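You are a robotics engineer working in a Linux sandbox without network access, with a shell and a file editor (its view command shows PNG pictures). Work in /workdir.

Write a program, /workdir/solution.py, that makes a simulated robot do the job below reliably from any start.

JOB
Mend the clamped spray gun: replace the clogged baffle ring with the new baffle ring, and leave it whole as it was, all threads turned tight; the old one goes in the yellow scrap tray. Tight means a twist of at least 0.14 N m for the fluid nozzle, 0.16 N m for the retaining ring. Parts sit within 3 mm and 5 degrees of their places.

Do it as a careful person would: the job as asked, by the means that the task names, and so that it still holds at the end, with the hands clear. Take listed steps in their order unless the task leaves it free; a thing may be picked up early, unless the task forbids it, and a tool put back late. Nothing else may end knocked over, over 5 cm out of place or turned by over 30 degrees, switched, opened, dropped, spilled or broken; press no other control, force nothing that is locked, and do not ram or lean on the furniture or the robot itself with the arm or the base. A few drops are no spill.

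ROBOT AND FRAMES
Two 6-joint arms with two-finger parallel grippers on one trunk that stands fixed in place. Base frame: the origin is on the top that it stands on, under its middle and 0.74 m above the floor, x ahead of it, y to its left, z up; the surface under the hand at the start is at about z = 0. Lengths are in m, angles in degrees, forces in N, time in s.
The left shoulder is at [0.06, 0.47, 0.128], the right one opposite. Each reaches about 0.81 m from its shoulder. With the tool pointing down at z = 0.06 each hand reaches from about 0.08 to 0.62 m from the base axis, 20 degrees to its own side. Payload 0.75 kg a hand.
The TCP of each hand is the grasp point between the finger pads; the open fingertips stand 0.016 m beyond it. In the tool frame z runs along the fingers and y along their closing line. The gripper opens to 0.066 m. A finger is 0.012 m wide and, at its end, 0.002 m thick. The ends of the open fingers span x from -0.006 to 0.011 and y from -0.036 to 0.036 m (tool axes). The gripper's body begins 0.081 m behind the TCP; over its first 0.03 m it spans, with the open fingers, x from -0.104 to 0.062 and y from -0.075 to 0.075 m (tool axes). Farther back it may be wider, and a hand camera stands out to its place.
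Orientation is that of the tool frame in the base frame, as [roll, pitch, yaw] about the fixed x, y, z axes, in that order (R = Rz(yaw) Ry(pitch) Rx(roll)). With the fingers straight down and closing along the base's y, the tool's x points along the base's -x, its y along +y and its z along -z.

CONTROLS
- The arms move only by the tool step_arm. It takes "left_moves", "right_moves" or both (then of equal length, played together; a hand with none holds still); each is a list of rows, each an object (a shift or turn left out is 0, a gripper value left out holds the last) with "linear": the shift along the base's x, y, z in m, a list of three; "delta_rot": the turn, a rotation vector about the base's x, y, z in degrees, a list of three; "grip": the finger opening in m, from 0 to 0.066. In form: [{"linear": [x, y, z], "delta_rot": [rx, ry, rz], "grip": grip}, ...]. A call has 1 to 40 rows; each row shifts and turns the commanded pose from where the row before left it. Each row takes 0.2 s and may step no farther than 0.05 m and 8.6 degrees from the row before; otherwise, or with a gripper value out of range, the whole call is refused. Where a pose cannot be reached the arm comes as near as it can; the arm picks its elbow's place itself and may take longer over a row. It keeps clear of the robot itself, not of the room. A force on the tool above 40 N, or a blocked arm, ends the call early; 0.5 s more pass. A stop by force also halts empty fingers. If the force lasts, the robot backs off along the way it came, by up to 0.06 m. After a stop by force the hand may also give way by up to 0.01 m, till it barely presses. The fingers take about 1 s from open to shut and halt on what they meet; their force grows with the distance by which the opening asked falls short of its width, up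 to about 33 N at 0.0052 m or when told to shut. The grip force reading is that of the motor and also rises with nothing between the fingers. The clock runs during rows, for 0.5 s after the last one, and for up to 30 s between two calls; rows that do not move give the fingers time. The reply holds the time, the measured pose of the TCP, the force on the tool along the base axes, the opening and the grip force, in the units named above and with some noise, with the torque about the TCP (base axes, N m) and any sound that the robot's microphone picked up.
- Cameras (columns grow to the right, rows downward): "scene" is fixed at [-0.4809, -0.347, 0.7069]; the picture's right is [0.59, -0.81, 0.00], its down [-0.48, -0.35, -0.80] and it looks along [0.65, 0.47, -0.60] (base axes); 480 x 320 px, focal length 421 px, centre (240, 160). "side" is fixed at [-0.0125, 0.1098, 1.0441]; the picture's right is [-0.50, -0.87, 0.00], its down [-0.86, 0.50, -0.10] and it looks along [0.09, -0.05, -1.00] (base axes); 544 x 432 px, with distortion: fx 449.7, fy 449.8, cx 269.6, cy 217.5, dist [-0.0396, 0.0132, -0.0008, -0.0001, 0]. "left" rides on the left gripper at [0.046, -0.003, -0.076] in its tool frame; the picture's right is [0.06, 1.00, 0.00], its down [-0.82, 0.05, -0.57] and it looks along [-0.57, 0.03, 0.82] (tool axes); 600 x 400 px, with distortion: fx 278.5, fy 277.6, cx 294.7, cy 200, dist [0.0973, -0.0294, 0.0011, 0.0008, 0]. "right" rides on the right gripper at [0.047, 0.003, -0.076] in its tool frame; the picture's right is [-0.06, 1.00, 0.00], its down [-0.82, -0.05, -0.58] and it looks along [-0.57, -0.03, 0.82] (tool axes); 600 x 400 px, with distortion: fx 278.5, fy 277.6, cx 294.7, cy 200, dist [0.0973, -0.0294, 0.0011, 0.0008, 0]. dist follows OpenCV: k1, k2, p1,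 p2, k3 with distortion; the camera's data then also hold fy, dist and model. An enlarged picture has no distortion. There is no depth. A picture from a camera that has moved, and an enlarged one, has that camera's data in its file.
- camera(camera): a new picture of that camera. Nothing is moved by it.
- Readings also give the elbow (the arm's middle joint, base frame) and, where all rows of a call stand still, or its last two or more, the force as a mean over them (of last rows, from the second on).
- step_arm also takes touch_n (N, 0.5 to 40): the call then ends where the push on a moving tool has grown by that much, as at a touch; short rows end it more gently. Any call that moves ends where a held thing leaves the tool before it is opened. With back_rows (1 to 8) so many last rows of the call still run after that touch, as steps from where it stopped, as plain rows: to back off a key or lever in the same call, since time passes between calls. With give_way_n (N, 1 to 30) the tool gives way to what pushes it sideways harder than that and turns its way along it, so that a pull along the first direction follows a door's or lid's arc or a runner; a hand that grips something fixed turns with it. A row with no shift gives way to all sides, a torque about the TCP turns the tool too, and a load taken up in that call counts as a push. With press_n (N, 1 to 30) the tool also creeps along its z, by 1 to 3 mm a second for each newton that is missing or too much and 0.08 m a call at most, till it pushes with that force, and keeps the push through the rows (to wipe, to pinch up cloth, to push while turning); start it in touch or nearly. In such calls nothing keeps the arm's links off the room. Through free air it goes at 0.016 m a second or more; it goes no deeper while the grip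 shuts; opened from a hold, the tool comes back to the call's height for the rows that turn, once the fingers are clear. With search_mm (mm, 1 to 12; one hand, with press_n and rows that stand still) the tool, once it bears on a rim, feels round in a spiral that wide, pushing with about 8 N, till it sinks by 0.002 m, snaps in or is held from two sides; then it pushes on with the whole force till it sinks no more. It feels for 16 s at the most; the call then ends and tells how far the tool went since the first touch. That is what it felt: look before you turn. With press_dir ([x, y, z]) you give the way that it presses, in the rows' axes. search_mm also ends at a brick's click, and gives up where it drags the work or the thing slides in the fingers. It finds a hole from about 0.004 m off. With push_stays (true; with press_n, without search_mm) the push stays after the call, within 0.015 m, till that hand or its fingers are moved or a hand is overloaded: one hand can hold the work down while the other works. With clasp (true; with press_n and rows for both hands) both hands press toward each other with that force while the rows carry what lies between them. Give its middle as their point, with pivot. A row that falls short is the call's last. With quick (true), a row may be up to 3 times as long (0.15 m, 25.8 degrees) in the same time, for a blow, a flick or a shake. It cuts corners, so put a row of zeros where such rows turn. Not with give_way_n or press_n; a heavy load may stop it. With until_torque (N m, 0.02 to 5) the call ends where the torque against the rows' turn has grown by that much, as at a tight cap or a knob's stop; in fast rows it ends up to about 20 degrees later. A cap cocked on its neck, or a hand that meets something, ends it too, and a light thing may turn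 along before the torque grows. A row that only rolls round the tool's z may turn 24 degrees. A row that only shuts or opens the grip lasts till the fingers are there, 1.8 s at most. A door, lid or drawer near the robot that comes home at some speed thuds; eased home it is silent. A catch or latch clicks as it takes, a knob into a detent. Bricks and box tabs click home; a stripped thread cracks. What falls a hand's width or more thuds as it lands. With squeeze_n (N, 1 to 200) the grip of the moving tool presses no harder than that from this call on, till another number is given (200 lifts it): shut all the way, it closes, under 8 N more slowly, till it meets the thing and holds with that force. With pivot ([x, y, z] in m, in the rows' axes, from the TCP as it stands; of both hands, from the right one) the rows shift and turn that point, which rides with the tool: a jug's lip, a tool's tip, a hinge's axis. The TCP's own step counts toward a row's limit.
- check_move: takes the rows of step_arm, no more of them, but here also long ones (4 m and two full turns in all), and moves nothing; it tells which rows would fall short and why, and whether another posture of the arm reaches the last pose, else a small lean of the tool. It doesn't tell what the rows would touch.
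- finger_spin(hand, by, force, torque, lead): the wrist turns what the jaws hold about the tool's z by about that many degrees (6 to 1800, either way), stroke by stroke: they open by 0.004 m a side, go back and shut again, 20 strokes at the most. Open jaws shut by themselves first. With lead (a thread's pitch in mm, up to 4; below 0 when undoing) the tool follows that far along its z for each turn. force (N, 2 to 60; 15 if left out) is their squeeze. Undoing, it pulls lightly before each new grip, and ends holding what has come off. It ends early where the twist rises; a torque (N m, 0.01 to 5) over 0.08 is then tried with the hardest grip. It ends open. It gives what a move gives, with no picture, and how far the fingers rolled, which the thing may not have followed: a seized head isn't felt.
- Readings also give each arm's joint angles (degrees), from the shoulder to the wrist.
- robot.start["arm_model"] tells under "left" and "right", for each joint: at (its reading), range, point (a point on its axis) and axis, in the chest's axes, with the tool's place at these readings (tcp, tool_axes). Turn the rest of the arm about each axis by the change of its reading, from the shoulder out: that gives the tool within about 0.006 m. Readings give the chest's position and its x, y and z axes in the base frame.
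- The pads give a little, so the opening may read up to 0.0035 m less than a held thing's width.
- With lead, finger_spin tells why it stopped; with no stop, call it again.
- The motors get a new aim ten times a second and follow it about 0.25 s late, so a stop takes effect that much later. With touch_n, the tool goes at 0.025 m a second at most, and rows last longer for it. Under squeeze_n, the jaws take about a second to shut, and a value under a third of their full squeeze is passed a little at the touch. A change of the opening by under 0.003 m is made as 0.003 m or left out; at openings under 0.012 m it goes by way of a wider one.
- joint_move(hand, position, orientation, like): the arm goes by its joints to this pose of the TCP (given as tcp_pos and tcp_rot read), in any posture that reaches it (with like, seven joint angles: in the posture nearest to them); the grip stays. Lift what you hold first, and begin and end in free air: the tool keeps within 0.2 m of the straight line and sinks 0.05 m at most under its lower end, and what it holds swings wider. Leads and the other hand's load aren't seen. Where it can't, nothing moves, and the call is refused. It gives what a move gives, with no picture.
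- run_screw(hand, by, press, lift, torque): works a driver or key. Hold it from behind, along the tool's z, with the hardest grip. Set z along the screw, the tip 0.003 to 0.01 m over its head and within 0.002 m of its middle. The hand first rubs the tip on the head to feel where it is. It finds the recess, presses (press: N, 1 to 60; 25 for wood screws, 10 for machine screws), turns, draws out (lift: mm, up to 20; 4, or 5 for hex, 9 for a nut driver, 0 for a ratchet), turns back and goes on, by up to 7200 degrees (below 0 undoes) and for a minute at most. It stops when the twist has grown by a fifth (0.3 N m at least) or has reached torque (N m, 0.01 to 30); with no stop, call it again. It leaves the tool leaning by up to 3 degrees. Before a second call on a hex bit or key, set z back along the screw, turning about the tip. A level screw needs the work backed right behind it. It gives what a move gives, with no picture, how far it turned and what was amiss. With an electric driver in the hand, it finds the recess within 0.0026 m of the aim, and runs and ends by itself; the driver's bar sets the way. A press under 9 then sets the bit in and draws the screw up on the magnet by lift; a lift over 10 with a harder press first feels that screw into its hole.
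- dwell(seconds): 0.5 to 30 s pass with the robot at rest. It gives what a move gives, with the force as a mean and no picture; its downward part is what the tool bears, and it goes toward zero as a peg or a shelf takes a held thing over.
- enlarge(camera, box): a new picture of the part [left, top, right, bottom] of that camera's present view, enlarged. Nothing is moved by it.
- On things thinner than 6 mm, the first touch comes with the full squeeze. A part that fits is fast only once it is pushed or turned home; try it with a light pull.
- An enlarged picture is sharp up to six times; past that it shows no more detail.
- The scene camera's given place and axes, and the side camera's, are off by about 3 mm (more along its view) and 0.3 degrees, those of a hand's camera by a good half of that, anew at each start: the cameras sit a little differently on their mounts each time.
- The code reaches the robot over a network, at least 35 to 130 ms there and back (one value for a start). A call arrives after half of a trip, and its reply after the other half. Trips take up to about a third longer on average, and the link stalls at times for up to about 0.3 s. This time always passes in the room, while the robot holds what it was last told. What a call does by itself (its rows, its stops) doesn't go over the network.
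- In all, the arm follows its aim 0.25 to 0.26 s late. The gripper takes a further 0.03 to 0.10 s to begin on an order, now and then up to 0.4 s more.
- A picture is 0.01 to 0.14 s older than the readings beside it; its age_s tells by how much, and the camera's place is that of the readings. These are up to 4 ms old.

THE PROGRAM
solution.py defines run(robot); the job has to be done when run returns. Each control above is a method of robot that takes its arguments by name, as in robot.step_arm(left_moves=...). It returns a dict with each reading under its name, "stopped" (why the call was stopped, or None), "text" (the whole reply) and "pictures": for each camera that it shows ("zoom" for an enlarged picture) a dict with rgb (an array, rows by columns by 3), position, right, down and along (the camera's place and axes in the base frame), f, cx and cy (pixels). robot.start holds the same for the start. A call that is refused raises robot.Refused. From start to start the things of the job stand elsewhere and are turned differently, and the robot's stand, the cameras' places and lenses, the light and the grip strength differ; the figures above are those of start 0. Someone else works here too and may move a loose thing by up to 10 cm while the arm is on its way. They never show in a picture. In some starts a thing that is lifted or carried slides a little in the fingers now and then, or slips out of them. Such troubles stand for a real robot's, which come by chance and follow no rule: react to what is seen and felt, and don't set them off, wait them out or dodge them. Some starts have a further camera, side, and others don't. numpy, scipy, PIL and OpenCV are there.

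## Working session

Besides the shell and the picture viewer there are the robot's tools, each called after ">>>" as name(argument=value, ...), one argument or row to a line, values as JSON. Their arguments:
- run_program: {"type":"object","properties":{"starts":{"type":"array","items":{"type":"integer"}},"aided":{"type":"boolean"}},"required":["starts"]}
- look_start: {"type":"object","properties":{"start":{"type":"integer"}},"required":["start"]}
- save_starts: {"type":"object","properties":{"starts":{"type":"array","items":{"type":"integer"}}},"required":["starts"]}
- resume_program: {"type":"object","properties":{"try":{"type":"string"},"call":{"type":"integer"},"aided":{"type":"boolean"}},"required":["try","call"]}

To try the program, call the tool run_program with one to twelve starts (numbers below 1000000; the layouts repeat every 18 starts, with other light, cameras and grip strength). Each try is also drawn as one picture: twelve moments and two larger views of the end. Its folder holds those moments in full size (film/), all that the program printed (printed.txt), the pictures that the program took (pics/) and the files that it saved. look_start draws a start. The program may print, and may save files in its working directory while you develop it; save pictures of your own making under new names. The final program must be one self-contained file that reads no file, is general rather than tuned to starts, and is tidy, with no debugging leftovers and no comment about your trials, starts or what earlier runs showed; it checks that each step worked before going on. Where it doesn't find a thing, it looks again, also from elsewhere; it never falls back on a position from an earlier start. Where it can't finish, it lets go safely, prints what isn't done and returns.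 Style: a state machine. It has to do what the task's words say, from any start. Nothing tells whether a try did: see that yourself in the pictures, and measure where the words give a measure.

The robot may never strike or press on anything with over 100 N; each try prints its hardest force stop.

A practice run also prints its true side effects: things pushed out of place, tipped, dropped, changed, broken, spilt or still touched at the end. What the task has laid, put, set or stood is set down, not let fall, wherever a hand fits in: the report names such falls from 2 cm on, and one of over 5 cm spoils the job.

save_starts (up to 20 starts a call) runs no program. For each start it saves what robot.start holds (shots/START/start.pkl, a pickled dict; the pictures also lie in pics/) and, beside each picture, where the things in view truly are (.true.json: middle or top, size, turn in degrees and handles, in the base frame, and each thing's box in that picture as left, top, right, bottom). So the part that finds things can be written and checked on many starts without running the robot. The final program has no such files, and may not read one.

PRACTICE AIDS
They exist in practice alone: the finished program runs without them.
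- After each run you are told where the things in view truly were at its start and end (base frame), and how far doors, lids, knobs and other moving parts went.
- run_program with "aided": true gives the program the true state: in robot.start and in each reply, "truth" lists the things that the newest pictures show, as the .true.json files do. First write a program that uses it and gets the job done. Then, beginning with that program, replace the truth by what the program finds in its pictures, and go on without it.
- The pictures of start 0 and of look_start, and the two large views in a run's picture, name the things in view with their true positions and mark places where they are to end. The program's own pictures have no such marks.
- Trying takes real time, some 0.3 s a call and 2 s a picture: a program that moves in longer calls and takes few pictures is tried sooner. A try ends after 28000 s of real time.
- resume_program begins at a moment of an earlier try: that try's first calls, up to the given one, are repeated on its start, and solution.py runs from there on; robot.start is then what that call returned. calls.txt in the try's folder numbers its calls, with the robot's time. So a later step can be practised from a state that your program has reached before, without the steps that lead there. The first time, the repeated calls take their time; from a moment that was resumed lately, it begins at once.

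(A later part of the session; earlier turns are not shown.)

```bash
cd /workdir && ls && wc -l src/*.py && cat build.sh && cat src/a_head.py src/b_arm.py
```

```text
__pycache__
an1.py
ba.py
build.sh
cache
cache_old
capyaw.py
chk1.py
dd.py
dev.py
dev_drop.py
dev_foot.py
dev_slip.py
dev_survey.py
devkit.py
e1.py
e2.py
e3.py
e4.py
e5.py
e6.py
e7.py
ed.py
fit1.py
geo.py
kp.py
montage.py
nn.sh
o1
o2
pics
plot.py
prof.py
runs
shots
sm.py
solution.py
src
src_v1
start0
state16.pkl
surv.py
t1.py
t10.py
t11.py
t12.py
t13.py
t14.py
t15.py
t16.py
t17.py
t18.py
t19.py
t2.py
t20.py
t21.py
t22.py
t23.py
t24.py
t25.py
t26.py
t27.py
t28.py
t29.py
t3.py
t30.py
t31.py
t32.py
t33.py
t34.py
t35.py
t4.py
t5.py
t6.py
t7.py
t8.py
t9.py
topd.py
view
xp.py
   78 src/a_head.py
  315 src/b_arm.py
   82 src/c_view.py
  179 src/d_calib.py
  299 src/e_fit.py
  100 src/f_parts.py
  240 src/g_bench.py
  559 src/h_job.py
 1852 total
#!/bin/bash
cd /workdir; cat src/*.py > solution.py; [ "$1" = final ] || cat dev_foot.py >> solution.py; python3 -m py_compile solution.py && wc -l solution.py
"""Mend the clamped spray gun: change its baffle ring and put the nose together again."""
import cv2
import numpy as np
import scipy.sparse as sparse
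from scipy.spatial.transform import Rotation

UP = np.array([0.0, 0.0, 1.0])
MM = 0.001
FINGERTIP = 0.016       # how far the fingers' ends stand beyond the TCP


class Trouble(Exception):
    """The job cannot go on."""


class Setback(Exception):
    """A step did not work, but may after a fresh look."""


class OutOfReach(Setback):
    """An arm cannot make a move, and has not begun it."""


# ---------------------------------------------------------------- geometry

def turn(vector):
    return Rotation.from_rotvec(vector).as_matrix()


def turn_of(matrix):
    return Rotation.from_matrix(matrix).as_rotvec()


def unit(v):
    return v / np.linalg.norm(v, axis=-1, keepdims=True)


def nearest_rotation(matrix):
    u, _, v = np.linalg.svd(matrix)
    return u @ v


def cross_matrix(v):
    return np.cross(np.eye(3), v[..., None, :])


def wrap(angle, period=360.0):
    return (angle + period / 2) % period - period / 2


def heading(degrees):
    return np.array([np.cos(np.radians(degrees)), np.sin(np.radians(degrees)), 0.0])


def angle_between(a, b):
    return float(np.degrees(np.arctan2(np.linalg.norm(np.cross(a, b)), np.dot(a, b))))


def swing(a, b):
    """The shortest rotation that takes direction a to direction b."""
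    axis = np.cross(a, b)
    size = np.linalg.norm(axis)
    return np.eye(3) if size < 1e-9 else turn(axis / size * np.radians(angle_between(a, b)))


def pointing_down(yaw):
    """Tool axes with the fingers straight down and the hand camera looking toward that heading."""
    return turn(UP * np.radians(yaw)) @ np.diag([-1.0, 1.0, -1.0])


def yaw_of(axes):
    """The heading of the hand camera once the tool is set upright."""
    across = swing(axes[:, 2], -UP) @ axes[:, 1]
    return float(np.degrees(np.arctan2(-across[0], across[1])))


def at(xy, z):
    return np.array([xy[0], xy[1], z], float)


# ---------------------------------------------------------------- the arms

class Arm:
    """One arm: its kinematics, what calibration adds to them, and motion that allows for joint friction.

    `q` are the joint readings, `pose()` is where the tool truly is and `aim` is what the motors were
    last told. `slack` tells where each aim lies within the band in which friction holds its joint still.
    """

    JOINTS = [0, 1, 3, 4, 5, 6]
    ROW_SHIFT, ROW_TURN = 0.03, 7.0
    CRUISE = 0.22           # the height of the TCP from place to place
    ELBOW_ROOM = 0.03       # how far an elbow may stand out sideways beyond its shoulder

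    def __init__(self, robot, name):
        self.robot, self.name = robot, name
        model = robot.start['arm_model'][name]
        chest = np.array(robot.start['chest position'])
        self.q_home = np.radians(model['at'])[self.JOINTS]
        self.limits = np.radians(model['range'])[self.JOINTS]
        self.points = np.array(model['point'])[self.JOINTS] + chest
        self.axes = unit(np.array(model['axis'])[self.JOINTS])
        self.home = np.array(model['tcp']) + chest, nearest_rotation(np.array(model['tool_axes']).T)
        picture = self.lens = robot.start['pictures'][name]
        self.mount = (self.home[1].T @ (picture['position'] - self.home[0]), self.home[1].T @ camera_axes(picture))
        self.errors = np.zeros(14)      # joint offsets, camera shift and turn, sag of shoulder and elbow
        self.bias = np.zeros(6)
        self.top_colour, self.fingers = np.ones(3), None
        self.q = self.q_home.copy()
        self.read(robot.start)
        self.lose_aim()

    # -- kinematics

    def chain(self, q):
        """Tool position and axes, and each joint's point and axis, at these angles."""
        rot, shift, points, axes = np.eye(3), np.zeros(3), [], []
        for point, axis, joint in zip(self.points, self.axes, turn(self.axes * (q - self.q_home)[:, None])):
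            points.append(rot @ point + shift)
            axes.append(rot @ axis)
            shift = shift + rot @ (point - joint @ point)
            rot = rot @ joint
        return rot @ self.home[0] + shift, rot @ self.home[1], np.array(points), np.array(axes)

    def inverse(self, position, axes, q):
        q = q.copy()
        for _ in range(40):
            p, r, points, joint_axes = self.chain(q)
            miss = np.r_[position - p, turn_of(axes @ r.T)]
            if np.abs(miss).max() < 1e-6:
                return q
            jac = np.vstack([np.cross(joint_axes, p - points).T, joint_axes.T])
            step = np.linalg.solve(jac.T @ jac + 1e-7 * np.eye(6), jac.T @ miss)
            q += step * min(1.0, 0.4 / np.abs(step).max())
        return None

    def load(self, q):
        """Rough gravity torques on the shoulder and the elbow."""
        p, r, points, axes = self.chain(q)
        masses = np.array([1.0, 0.3, 0.8, 0.4, 0.8])
        places = np.array([(points[1] + points[2]) / 2, points[2], points[3], points[4], p - 0.12 * r[:, 2]])
        return np.array([-9.81 * masses[k:] @ np.cross(places[k:] - points[j], UP) @ axes[j] for j, k in ((1, 0), (2, 2))])

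    def true_angles(self, q):
        return q + self.errors[:6] + np.r_[0, self.errors[12:] * self.load(q), 0, 0, 0]

    def pose(self, q=None):
        return self.chain(self.true_angles(self.q if q is None else q))[:2]

    def camera_pose(self, q):
        p, r = self.pose(q)
        return p + r @ (self.mount[0] + self.errors[6:9]), r @ turn(self.errors[9:12]) @ self.mount[1]

    def angles_for(self, position, axes, near):
        """The readings at which the tool truly has this pose, or None where it is out of reach."""
        true = self.inverse(position, axes, self.true_angles(near))
        if true is None:
            return None
        q = true - (self.true_angles(true) - true)
        margin = np.radians([3, 3, 3, 3, 1.5, 3])
        return q if np.all((q > self.limits[:, 0] + margin) & (q < self.limits[:, 1] - margin)) else None

    def rough_angles(self, position, axes):
        """Angles from which to seek those of a pose in which the fingers point more or less downward."""
        ahead = self.bearing(position)
        return self.q_home + np.radians([wrap(ahead - self.bearing(self.home[0])), 0, 0, 0, 0, 0]) * np.sign(self.axes[0, 2]) + np.radians(
            [0, 0, 0, 0, 0, self.roll_of(position, axes) - self.roll_of(*self.home)]) * np.sign(self.axes[5, 2])

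    def friction(self, q):
        """How far each joint hangs beyond its aim, and half the width of the band in which it sticks."""
        shoulder, elbow = self.load(q)
        return (np.radians([0, 0.14 * shoulder, 0.06 * elbow, 0, 0, 0]) + self.bias,
                np.radians([0.12, 0.5 + 0.05 * abs(shoulder), 0.5, 0.15, 0.3, 0.15]))

    # -- talking to the robot

    def read(self, reply):
        self.reply = reply
        guess = np.radians(reply[self.name + '_joint angles'])[self.JOINTS]
        axes = Rotation.from_euler('xyz', reply[self.name + '_tcp_rot'], degrees=True).as_matrix()
        exact = self.inverse(np.array(reply[self.name + '_tcp_pos']), axes, guess)
        self.q = guess if exact is None or np.abs(exact - guess).max() > 0.01 else (exact + guess) / 2
        self.opening = reply[self.name + '_opening']

    def lose_aim(self):
        """After a stop the motors' aim is only known to be near the arm."""
        self.aim, self.slack, self.aim_known = self.q - self.friction(self.q)[0], np.zeros(6), False

    def fix_aim(self):
        """In free air: give the motors an aim that is known exactly."""
        if not self.aim_known:
            p, r = self.chain(self.aim)[:2]
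            self.read(self.robot.joint_move(hand=self.name, position=p.tolist(), like=self.reply[self.name + '_joint angles'],
                                            orientation=Rotation.from_matrix(r).as_euler('xyz', degrees=True).tolist()))
            self.aim_known = not self.reply['stopped']
            self.track(True)

    def track(self, free):
        hang, band = self.friction(self.q)
        lead = self.aim + hang - self.q
        self.slack = np.clip(lead, -1.4 * band, 1.4 * band)
        if free:
            self.bias = np.clip(self.bias - (lead - self.slack), -0.02, 0.02)

    def send(self, aims, grip=None, free=True, row_turn=8.0):
        """Take the motors' aim through these joint angles. `free`: nothing touches the hand."""
        before, (p0, r0), rows = self.aim, self.chain(self.aim)[:2], []
        for aim in aims:
            p, r = self.chain(aim)[:2]
            angle = max(np.linalg.norm(turn_of(r @ r0.T)), abs(aim[5] - before[5]))
            count = 1 + int(max(np.linalg.norm(p - p0) / 0.045, np.degrees(angle) / row_turn))
            for q in np.linspace(before, aim, count + 1)[1:]:
                p, r = self.chain(q)[:2]
                rows.append({'linear': (p - p0).tolist(), 'delta_rot': np.degrees(turn_of(r @ r0.T)).tolist()})
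                p0, r0 = p, r
            before = aim
        if grip is not None:
            rows[0]['grip'] = float(grip)
        for first in range(0, len(rows), 40):
            self.step(rows[first:first + 40])
        self.aim = np.array(aims[-1])
        self.track(free)

    def step(self, rows):
        self.read(self.robot.step_arm(**{self.name + '_moves': rows}))
        if self.reply['stopped']:
            self.lose_aim()
            raise Setback('the %s arm was stopped: %s' % (self.name, self.reply['stopped']))

    # -- motion

    def bearing(self, position):
        """The heading from the shoulder to a place."""
        return float(np.degrees(np.arctan2(*(position - self.points[0])[1::-1])))

    def roll_of(self, position, axes):
        """How far the last joint is from the middle of its range in a pose."""
        return wrap(yaw_of(axes) - self.bearing(position))

    def play(self, q):
        """How many degrees the joints are from their limits, and the wrist from being stretched straight."""
        return np.degrees(min(np.abs(self.limits - q[:, None]).min(), q[4]))

    def elbow_out(self, q):
        """How far the elbow stands out sideways beyond the room that it is given."""
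        shoulder = self.points[0, 1]
        return np.sign(shoulder) * (self.chain(q)[2][2, 1] - shoulder) - self.ELBOW_ROOM

    def leaning(self, position, axes, near):
        """Angles for this pose, with the hand leaning as little as the elbow's room and the wrist's range allow."""
        hinge, best = unit(np.cross(UP, position - self.points[0])), None
        for degrees in np.r_[np.arange(0, 40, 1.5), np.arange(-2, -20, -2)]:
            q = self.angles_for(position, turn(hinge * np.radians(degrees)) @ axes, near)
            if q is not None and (best is None or self.elbow_out(q) < self.elbow_out(best)):
                best = q
            if best is not None and self.elbow_out(best) <= 0:
                break
        return best

    def line(self, poses, step, may_lean):
        """Joint angles along straight lines through these true poses, or None if one is out of reach."""
        (p0, r0), q, path = self.pose(), self.q, []
        for p1, r1 in poses:
            spin = self.roll_of(p1, r1) - self.roll_of(p0, r0) + wrap(self.bearing(p1) - self.bearing(p0))
            lean = turn_of(r1 @ (turn(UP * np.radians(spin)) @ r0).T)
            count = np.ceil(max(np.linalg.norm(p1 - p0) / step, 1,
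                                np.hypot(spin, np.degrees(np.linalg.norm(lean))) / self.ROW_TURN))
            for t in np.arange(1, count + 1) / count:
                axes = turn(t * lean) @ turn(UP * np.radians(t * spin)) @ r0
                q = (self.leaning if may_lean else self.angles_for)(p0 + t * (p1 - p0), axes, q)
                if q is None:
                    return None
                path.append(q)
            p0, r0 = p1, r1
        return path

    def follow(self, path, grip=None, free=True):
        """Lead each joint along the path by its friction, so that the tool itself keeps to the path."""
        aims, before, slack = [], self.q, self.slack
        for q in path:
            hang, band = self.friction(q)
            slack = np.clip(slack + 6 * (q - before), -band, band)
            if not aims:
                aims.append(before - self.friction(before)[0] + slack)
            aims.append(q - hang + slack)
            before = q
        self.send(aims, grip, free)

    def move(self, *poses, step=ROW_SHIFT, grip=None, free=True, may_lean=False):
        path = self.line(poses, step, may_lean)
        if path is None:
            raise OutOfReach('the %s arm cannot reach %s' % (self.name, np.round(poses[-1][0], 3)))
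        self.follow(path, grip, free)

    def travel(self, position, axes, grip=None):
        """Go up, over to the place with the fingers down and on a way that bends round the mast, and down to the pose."""
        self.fix_aim()
        p, r = self.pose()
        start, end = at(p, max(p[2], self.CRUISE)), at(position, max(position[2], self.CRUISE))
        radius = max((np.hypot(*p[:2]) + np.hypot(*position[:2])) / 2, 0.17)
        bend = at(unit(unit(p[:2]) + unit(position[:2])) * radius, (start[2] + end[2]) / 2)
        half_way = pointing_down(self.bearing(bend) + (self.roll_of(p, r) + self.roll_of(position, axes)) / 2)
        poses = [(start, r), (start, pointing_down(yaw_of(r))), (bend, half_way), (end, pointing_down(yaw_of(axes))), (end, axes)]
        if np.linalg.norm(end - start) < 0.08:
            del poses[2]
        self.move(*poses, (position, axes), grip=grip, may_lean=True)

    def shift(self, by, step, free=False, may_lean=False):
        position, axes = self.pose()
        self.move((position + by, axes), step=step, free=free, may_lean=may_lean)

    def miss(self, position, axes):
        p, r = self.pose()
        return position - p, np.degrees(turn_of(axes @ r.T))

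    def settle(self, position, axes, across=0.5 * MM, along=1.0 * MM, degrees=0.7, tries=14):
        """Nudge the joints till the tool is that near to the pose. The allowance widens with each nudge."""
        for attempt in range(tries + 1):
            shift, twist = self.miss(position, axes)
            depth = shift @ axes[:, 2]
            excess = max(np.linalg.norm(shift - depth * axes[:, 2]) / across, abs(depth) / along,
                         np.linalg.norm(twist) / degrees)
            if excess < 1 + max(0, attempt - 5) / 8 or attempt == tries:
                return excess < 2.5
            p, r, points, joint_axes = self.chain(self.true_angles(self.q))
            weights = np.r_[[1 / across] * 2, 1 / along, [1 / np.radians(degrees)] * 3]
            jac = np.vstack([r.T @ np.cross(joint_axes, p - points).T, joint_axes.T]) * weights[:, None]
            wanted = np.r_[r.T @ shift, np.radians(twist)] * weights
            step = self.fewest_joints(jac, wanted)
            hang, band = self.friction(self.q + step)
            aim = self.q + step - hang + np.where(step == 0, 0.5 * self.slack, np.sign(step) * band)
            aim += np.where(step * self.slack > 0, np.sign(step) * np.maximum(np.abs(self.slack) - band, 0), 0)
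            count = int(np.abs(aim - self.aim).max() / np.radians(1.0)) + 1
            self.send(np.linspace(self.aim, aim, count + 1)[1:])

    @staticmethod
    def fewest_joints(jac, wanted):
        """A correction that leaves alone the joints it can do without, since a joint that slips, jumps."""
        used = list(range(6))
        while len(used) > 1:
            trials = [[j for j in used if j != out] for out in used]
            rests = [np.linalg.norm(wanted - jac[:, t] @ np.linalg.lstsq(jac[:, t], wanted, rcond=None)[0]) for t in trials]
            if min(rests) > 0.55:
                break
            used = trials[int(np.argmin(rests))]
        step = np.zeros(6)
        step[used] = np.linalg.lstsq(jac[:, used], wanted, rcond=None)[0]
        return step

    def relax(self, free=True):
        """Set the aim so that no joint pulls either way."""
        self.send([self.q - self.friction(self.q)[0]], free=free)

    def grip(self, opening):
        self.step([{'grip': float(opening)}])
        self.track(False)

    def roll(self, degrees, row_turn=20.0):
        """Turn the last joint alone, counter-clockwise as seen from above."""
        change = np.eye(6)[5] * np.radians(degrees) * np.sign(self.chain(self.q)[3][5] @ UP)
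        self.send([self.aim + change], free=False, row_turn=row_turn + 0.1)

    def push(self):
        """The force on the tool."""
        return np.array(self.reply[self.name + '_contact_force'])

    def twist(self):
        """The torque with which something resists a clockwise turn of the hand."""
        return float(np.array(self.reply[self.name + '_wrist_torque']) @ -self.chain(self.q)[1][:, 2])

    # -- the hand camera

    def look(self, box=None):
        """A picture from the hand camera, or an enlarged part of it, placed where the camera truly is."""
        if box is None:
            picture = self.robot.camera(camera=self.name)['pictures'][self.name]
        else:
            picture = self.robot.enlarge(camera=self.name, box=box)['pictures']['zoom']
        axes = camera_axes(picture) @ self.mount[1].T
        q = self.inverse(picture['position'] - axes @ self.mount[0], axes, self.q)
        view = View(picture, self, self.q if q is None else q)
        if box is None and self.fingers is not None:
            view.hidden = self.fingers
        return view

    def look_closely(self, point, radius):
        """An enlarged picture of all that is within that radius of a point, or None if it is out of view."""
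        view = View(self.lens, self, self.q)
        middle = view.pixels(point)
        half = np.array([1.5, 1.0]) * radius * view.focal[0] / np.linalg.norm(point - view.position)
        if not view.inside(middle, 10):
            return None
        return self.look([int(v) for v in (*np.maximum(middle - half, 0), *np.minimum(middle + half, view.size))])
```

```bash
cd /workdir && cat src/c_view.py src/d_calib.py
```

```text
# ---------------------------------------------------------------- pictures

def camera_axes(picture):
    return nearest_rotation(np.array([picture['right'], picture['down'], picture['along']]).T)


def sample(image, pixels):
    if pixels.size == 0:
        return np.zeros(pixels.shape[:-1] + image.shape[2:])
    maps = pixels.reshape(-1, pixels.shape[-2], 2).astype(np.float32)
    return cv2.remap(image, maps, None, cv2.INTER_LINEAR).reshape(pixels.shape[:-1] + image.shape[2:])


def seen_colours(views, points):
    """The colour of each point as most of the views show it; NaN where none does."""
    layers = np.sort([view.colours(points) for view in views], axis=0)
    middle = np.maximum(np.sum(~np.isnan(layers), axis=0) - 1, 0) / 2
    return sum(np.take_along_axis(layers, k.astype(int)[None], 0)[0] for k in (np.floor(middle), np.ceil(middle))) / 2


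class View:
    """A hand camera's picture, taken at the joint readings `q`. Pixel (0, 0) is the middle of the first pixel."""

    def __init__(self, picture, arm, q):
        self.rgb, self.arm, self.q = np.asarray(picture['rgb']), arm, q
        self.focal = np.array([picture['f'], picture.get('fy', picture['f'])], float)
        self.centre = np.array([picture['cx'], picture['cy']], float) - 0.5
        self.dist = np.array(picture.get('dist', np.zeros(5)), float)
        self.size = np.array(self.rgb.shape[1::-1])
        self.hidden = np.zeros(self.rgb.shape[:2], np.uint8)
        self.slope_images = None
        self.place()

    def place(self):
        self.position, self.axes = self.arm.camera_pose(self.q)

    def pixels(self, points):
        local = (points - self.position) @ self.axes
        depth = np.maximum(local[..., 2], 1e-4)
        x, y = np.clip(local[..., 0] / depth, -2, 2), np.clip(local[..., 1] / depth, -1.2, 1.2)
        k1, k2, p1, p2, k3 = self.dist
        r2 = x * x + y * y
        gain = 1 + np.minimum(r2, 2) * (k1 + np.minimum(r2, 2) * k2) + k3 * r2 ** 3
        bent = np.stack([x * gain + 2 * p1 * x * y + p2 * (r2 + 2 * x * x),
                         y * gain + p1 * (r2 + 2 * y * y) + 2 * p2 * x * y], -1)
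        return np.where(local[..., 2:] > 1e-4, self.centre + self.focal * bent, -1e4)

    def slopes(self, pixels):
        """Directions in the camera's own axes, as x / z and y / z."""
        bent = ((np.asarray(pixels, float) - self.centre) / self.focal).reshape(-1, 1, 2)
        return cv2.undistortPointsIter(bent, np.eye(3), self.dist, None, None, (3, 30, 1e-9)).reshape(-1, 2)

    def inside(self, pixels, margin=0):
        return np.all((pixels >= margin) & (pixels <= self.size - 1 - margin), axis=-1)

    def shows(self, pixels):
        return self.inside(pixels, 3) & (sample(self.hidden, pixels) == 0)

    def hide(self, pixels):
        """Leave out all that lies between these pixels."""
        hull = cv2.convexHull(pixels[pixels[:, 0] > -1e4].astype(np.int32).reshape(-1, 1, 2))
        if hull is not None:
            self.hidden = self.hidden | cv2.dilate(cv2.fillConvexPoly(0 * self.hidden, hull, 1), np.ones((9, 9)))

    def colours(self, points):
        """The colours at these points as multiples of the top's colour; NaN where they are not shown."""
        pixels = self.pixels(points)
        return np.where(self.shows(pixels)[..., None], (sample(self.rgb, pixels) + 2.0) / self.arm.top_colour, np.nan).astype(np.float32)

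    def tones(self, blur):
        """The colours on a scale on which grain is about as strong in the dark as in the light."""
        return cv2.GaussianBlur(cv2.LUT(self.rgb, np.sqrt(np.arange(256, dtype=np.float32) + 5)), (0, 0), blur)

    def gradients(self):
        """The slopes of the tones to the right and downward, as multiples of what grain gives."""
        if self.slope_images is None:
            gx, gy = (cv2.Sobel(self.tones(1.0), -1, *order) for order in ((1, 0), (0, 1)))
            grain = max(np.percentile(np.sqrt(np.sum(gx ** 2 + gy ** 2, axis=-1)), 30), 0.15)
            self.slope_images = gx / np.float32(grain), gy / np.float32(grain)
        return self.slope_images


# ---------------------------------------------------------------- calibration

def fixed_pixels(views):
    """The pixels that show the fingers: dark in all of one hand camera's pictures."""
    grey = np.array([cv2.GaussianBlur(cv2.cvtColor(v.rgb, cv2.COLOR_RGB2GRAY), (0, 0), 1.5) for v in views], float)
    dark = np.percentile(grey / np.percentile(grey, 80, axis=(1, 2))[:, None, None], 70, axis=0) < 0.5
    return cv2.dilate(dark.astype(np.uint8), np.ones((15, 15), np.uint8))


def finger_edges():
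    """Points on the outline of the open fingers' ends (tool axes), each followed by its tangent."""
    corners = np.array([[14.9, 39.4, -8], [9.0, 33, 16], [-2.0, 33, 16], [-5.0, 33, -9]])
    edges = np.vstack([segment(a, b, 16)[1:-1] for a, b in zip(corners, corners[1:])]) * np.r_[[MM] * 3, [1] * 3]
    return np.vstack([edges, edges * [1, -1, 1, -1, 1, -1]])


def finger_shift(arm, views):
    """How far the fingers are from where the camera's given place on the hand would have them."""
    view, edges = views[0], finger_edges()
    position, axes = arm.pose(view.q)
    grey = cv2.GaussianBlur(np.percentile([v.rgb.mean(2) for v in views], 75, axis=0).astype(np.float32), (0, 0), 1.0)
    along = np.diff([view.pixels(position + (edges[:, :3] + k * MM * edges[:, 3:]) @ axes.T) for k in (0, 1)], axis=0)[0]
    outward = unit(along)[:, ::-1] * [-1, 1]
    shift = np.zeros(3)
    for step in (0.6 * MM, 0.1 * MM):
        shifts = shift + step * np.mgrid[-9:10, -9:10, -14:15].reshape(3, -1).T
        pixels = view.pixels(position + (edges[:, :3] + shifts[:, None]) @ axes.T)
        contrast = np.clip(sample(grey, pixels + outward) - sample(grey, pixels - outward), 0, None)
        shift = shifts[np.argmax(np.sum(contrast / (contrast + 60), axis=1))]
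    return shift


def features(view):
    grey = cv2.cvtColor(view.rgb, cv2.COLOR_RGB2GRAY)
    sift = cv2.SIFT_create(2000, contrastThreshold=0.008, enable_precise_upscale=True)
    points, marks = sift.detectAndCompute(grey, 1 - view.hidden)
    if marks is None:
        return np.zeros((0, 2)), np.zeros((0, 128), np.float32)
    return view.slopes([p.pt for p in points]), np.sqrt(marks / np.maximum(marks.sum(1, keepdims=True), 1))


def matched_tracks(views, found):
    """Points seen in several pictures, as arrays of picture number, point number and direction."""
    first = np.cumsum([0] + [len(slopes) for slopes, _ in found])
    links = []
    for i, (slopes_i, marks_i) in enumerate(found):
        for j, (slopes_j, marks_j) in enumerate(found[:i]):
            if min(len(slopes_i), len(slopes_j)) < 20 or views[i].axes[:, 2] @ views[j].axes[:, 2] < 0.45:
                continue
            likeness = marks_i @ marks_j.T
            best = likeness.argmax(1)
            gaps = np.sqrt(np.maximum(2 - 2 * np.partition(likeness, -2, axis=1)[:, -2:], 0))
            a = np.flatnonzero((likeness.argmax(0)[best] == np.arange(len(best))) & (gaps[:, 1] < 0.8 * gaps[:, 0]))
            ray_a = unit(np.c_[slopes_i[a], np.ones(len(a))] @ views[i].axes.T)
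            ray_b = unit(np.c_[slopes_j[best[a]], np.ones(len(a))] @ views[j].axes.T)
            normal = unit(np.cross(views[i].position - views[j].position, ray_a))
            a = a[np.abs(np.sum(normal * ray_b, 1)) < 0.25]
            if len(a) < 14:
                continue
            _, good = cv2.findEssentialMat(slopes_i[a], slopes_j[best[a]], np.eye(3), cv2.USAC_MAGSAC, 0.999,
                                           0.9 / views[i].focal[0])
            if good is not None and good.sum() >= 12:
                a = a[good.ravel() > 0]
                links.append(np.c_[first[i] + a, first[j] + best[a]])
    if not links:
        raise Setback('the hand cameras see too little to calibrate the arms')
    links = np.vstack(links)
    graph = sparse.coo_matrix((np.ones(len(links)), links.T), (first[-1], first[-1]))
    point = sparse.csgraph.connected_components(graph, directed=False)[1]
    picture = np.repeat(np.arange(len(found)), np.diff(first))
    sightings = np.bincount(point)
    pictures = np.bincount(np.unique(point * len(found) + picture) // len(found))
    keep = ((sightings >= 2) & (sightings == pictures))[point]
    return picture[keep], np.unique(point[keep], return_inverse=True)[1], np.vstack([s for s, _ in found])[keep]


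def triangulate(origins, rays, point):
    """For each point number the place nearest to its rays, and how well the rays fix it."""
    across = np.eye(3) - rays[:, :, None] * rays[:, None, :]
    normal, target = np.zeros((point.max() + 1, 3, 3)), np.zeros((point.max() + 1, 3, 1))
    np.add.at(normal, point, across)
    np.add.at(target, point, across @ origins[:, :, None])
    spread = np.linalg.eigvalsh(normal)
    return np.linalg.solve(normal + 1e-9 * np.eye(3), target)[..., 0], spread[:, 0] / spread[:, 2]


def block_matrix(blocks, columns, count):
    """A sparse matrix whose k-th pair of rows holds blocks[k] at block column columns[k]."""
    return sparse.bsr_matrix((blocks, columns, np.arange(len(blocks) + 1)),
                             (2 * len(blocks), count * blocks.shape[2])).tocsr()


def error_jacobian(arm, q):
    """How the camera's place and turn change with each of the arm's errors."""
    _, r, points, axes = arm.chain(arm.true_angles(q))
    joints = np.vstack([np.cross(axes, arm.camera_pose(q)[0] - points).T, axes.T])
    return np.hstack([joints, np.kron(np.eye(2), r), joints[:, 1:3] * arm.load(q)])


def foreknowledge(arm, views):
    """What is known of an arm's errors beforehand and from the look of its fingers, as weighted linear equations."""
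    spreads = np.r_[np.radians([1.5, 1.5, 1.5, 3, 3, 1.5]), [2 * MM] * 3, np.radians([0.2] * 3), np.radians([0.04] * 2)]
    fingers = np.zeros((3, 14))
    fingers[:, 6:12] = np.hstack([-np.eye(3), cross_matrix(FINGERTIP * UP - arm.mount[0])])
    weights = 1 / np.r_[spreads, [0.25 * MM] * 3]
    return np.vstack([np.eye(14), fingers]) * weights[:, None], np.r_[np.zeros(14), finger_shift(arm, views)] * weights


def calibrate(arms, views):
    """Find both arms' errors by bundle adjustment over their hand cameras' pictures, with the top at z = 0.

    Gives the points that were reconstructed.
    """
    for arm in arms:
        arm.errors = np.zeros(14)
    for view in views:
        view.place()
    all_pictures, all_points, all_slopes = matched_tracks(views, [features(view) for view in views])
    count, focal = len(views), views[0].focal[0]
    places, axes = np.array([v.position for v in views]), np.array([v.axes for v in views])
    trust = np.r_[[1 / (0.2 * MM)] * 3, [1 / np.radians(0.05)] * 3]
    known = [foreknowledge(arm, [view for view in views if view.arm is arm]) for arm in arms]
    prior, expected = sparse.block_diag([rows for rows, _ in known]).toarray(), np.concatenate([values for _, values in known])
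    for gate, soft, flat in ((40, 8, 0), (15, 3, 0), (5, 1.2, 0), (3, 0.7, 6 * MM), (2, 0.5, 3 * MM), (1.5, 0.4, 1.5 * MM)):
        rays = unit(np.einsum('nij,nj->ni', axes[all_pictures], np.c_[all_slopes, np.ones(len(all_slopes))]))
        cloud, spread = triangulate(places[all_pictures], rays, all_points)
        local = np.einsum('nji,nj->ni', axes[all_pictures], cloud[all_points] - places[all_pictures])
        wrong = np.linalg.norm(local[:, :2] / local[:, 2:] - all_slopes, axis=1) * focal > gate
        dropped = spread < 2e-3
        dropped[all_points[wrong | (local[:, 2] < 0.04) | (local[:, 2] > 1.5)]] = True
        keep = ~dropped[all_points]
        if keep.sum() < 100:
            raise Setback('the hand cameras see too little to calibrate the arms')
        picture, slopes = all_pictures[keep], all_slopes[keep]
        kept, point = np.unique(all_points[keep], return_inverse=True)
        cloud = cloud[kept]
        for _ in range(4):
            offset = cloud[point] - places[picture]
            local = np.einsum('nji,nj->ni', axes[picture], offset)
            miss = (local[:, :2] / local[:, 2:] - slopes) * focal
            weight = 2.5 / np.sqrt(1 + np.sum(miss ** 2, 1) / soft ** 2) * min(1, 1 / soft)
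            lens = np.concatenate([np.eye(2) * np.ones((len(miss), 1, 1)), -(local[:, :2] / local[:, 2:])[..., None]], 2)
            by_point = (focal * weight / local[:, 2])[:, None, None] * lens @ axes[picture].transpose(0, 2, 1)
            cameras = block_matrix(np.concatenate([-by_point, by_point @ cross_matrix(offset)], 2), picture, count)
            points = block_matrix(by_point, point, len(cloud))
            miss = (miss * weight[:, None]).ravel()
            stiffness = np.tile(np.eye(3), (len(cloud), 1, 1))
            np.add.at(stiffness, point, by_point.transpose(0, 2, 1) @ by_point)
            pull = (points.T @ miss).reshape(-1, 3)
            if flat:
                level = np.exp(-(cloud[:, 2] / flat) ** 2) / flat ** 2
                stiffness[:, 2, 2] += level
                pull[:, 2] += level * cloud[:, 2]
            give = sparse.bsr_matrix((np.linalg.inv(stiffness), np.arange(len(cloud)), np.arange(len(cloud) + 1)))
            coupling = cameras.T @ points
            tie = np.zeros((6 * count, 6 * count + 14 * len(arms)))
            strain = np.zeros(6 * count)
            for k, view in enumerate(views):
                rows, column = slice(6 * k, 6 * k + 6), 6 * count + 14 * arms.index(view.arm)
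                view.place()
                strain[rows] = trust * np.r_[places[k] - view.position, turn_of(axes[k] @ view.axes.T)]
                tie[rows, rows] = np.diag(trust)
                tie[rows, column:column + 14] = -trust[:, None] * error_jacobian(view.arm, view.q)
            normal, gradient = tie.T @ tie, tie.T @ strain
            normal[6 * count:, 6 * count:] += prior.T @ prior
            normal[:6 * count, :6 * count] += (cameras.T @ cameras - coupling @ give @ coupling.T).toarray()
            gradient += np.r_[cameras.T @ miss - coupling @ (give @ pull.ravel()),
                              prior.T @ (prior @ np.concatenate([arm.errors for arm in arms]) - expected)]
            step = -np.linalg.solve(normal, gradient)
            moves = step[:6 * count].reshape(-1, 6)
            places, axes = places + moves[:, :3], turn(moves[:, 3:]) @ axes
            cloud = cloud - (give @ (pull.ravel() + coupling.T @ step[:6 * count])).reshape(-1, 3)
            for arm, change in zip(arms, step[6 * count:].reshape(-1, 14)):
                arm.errors = arm.errors + change
    for view in views:
        view.place()
    return cloud
```

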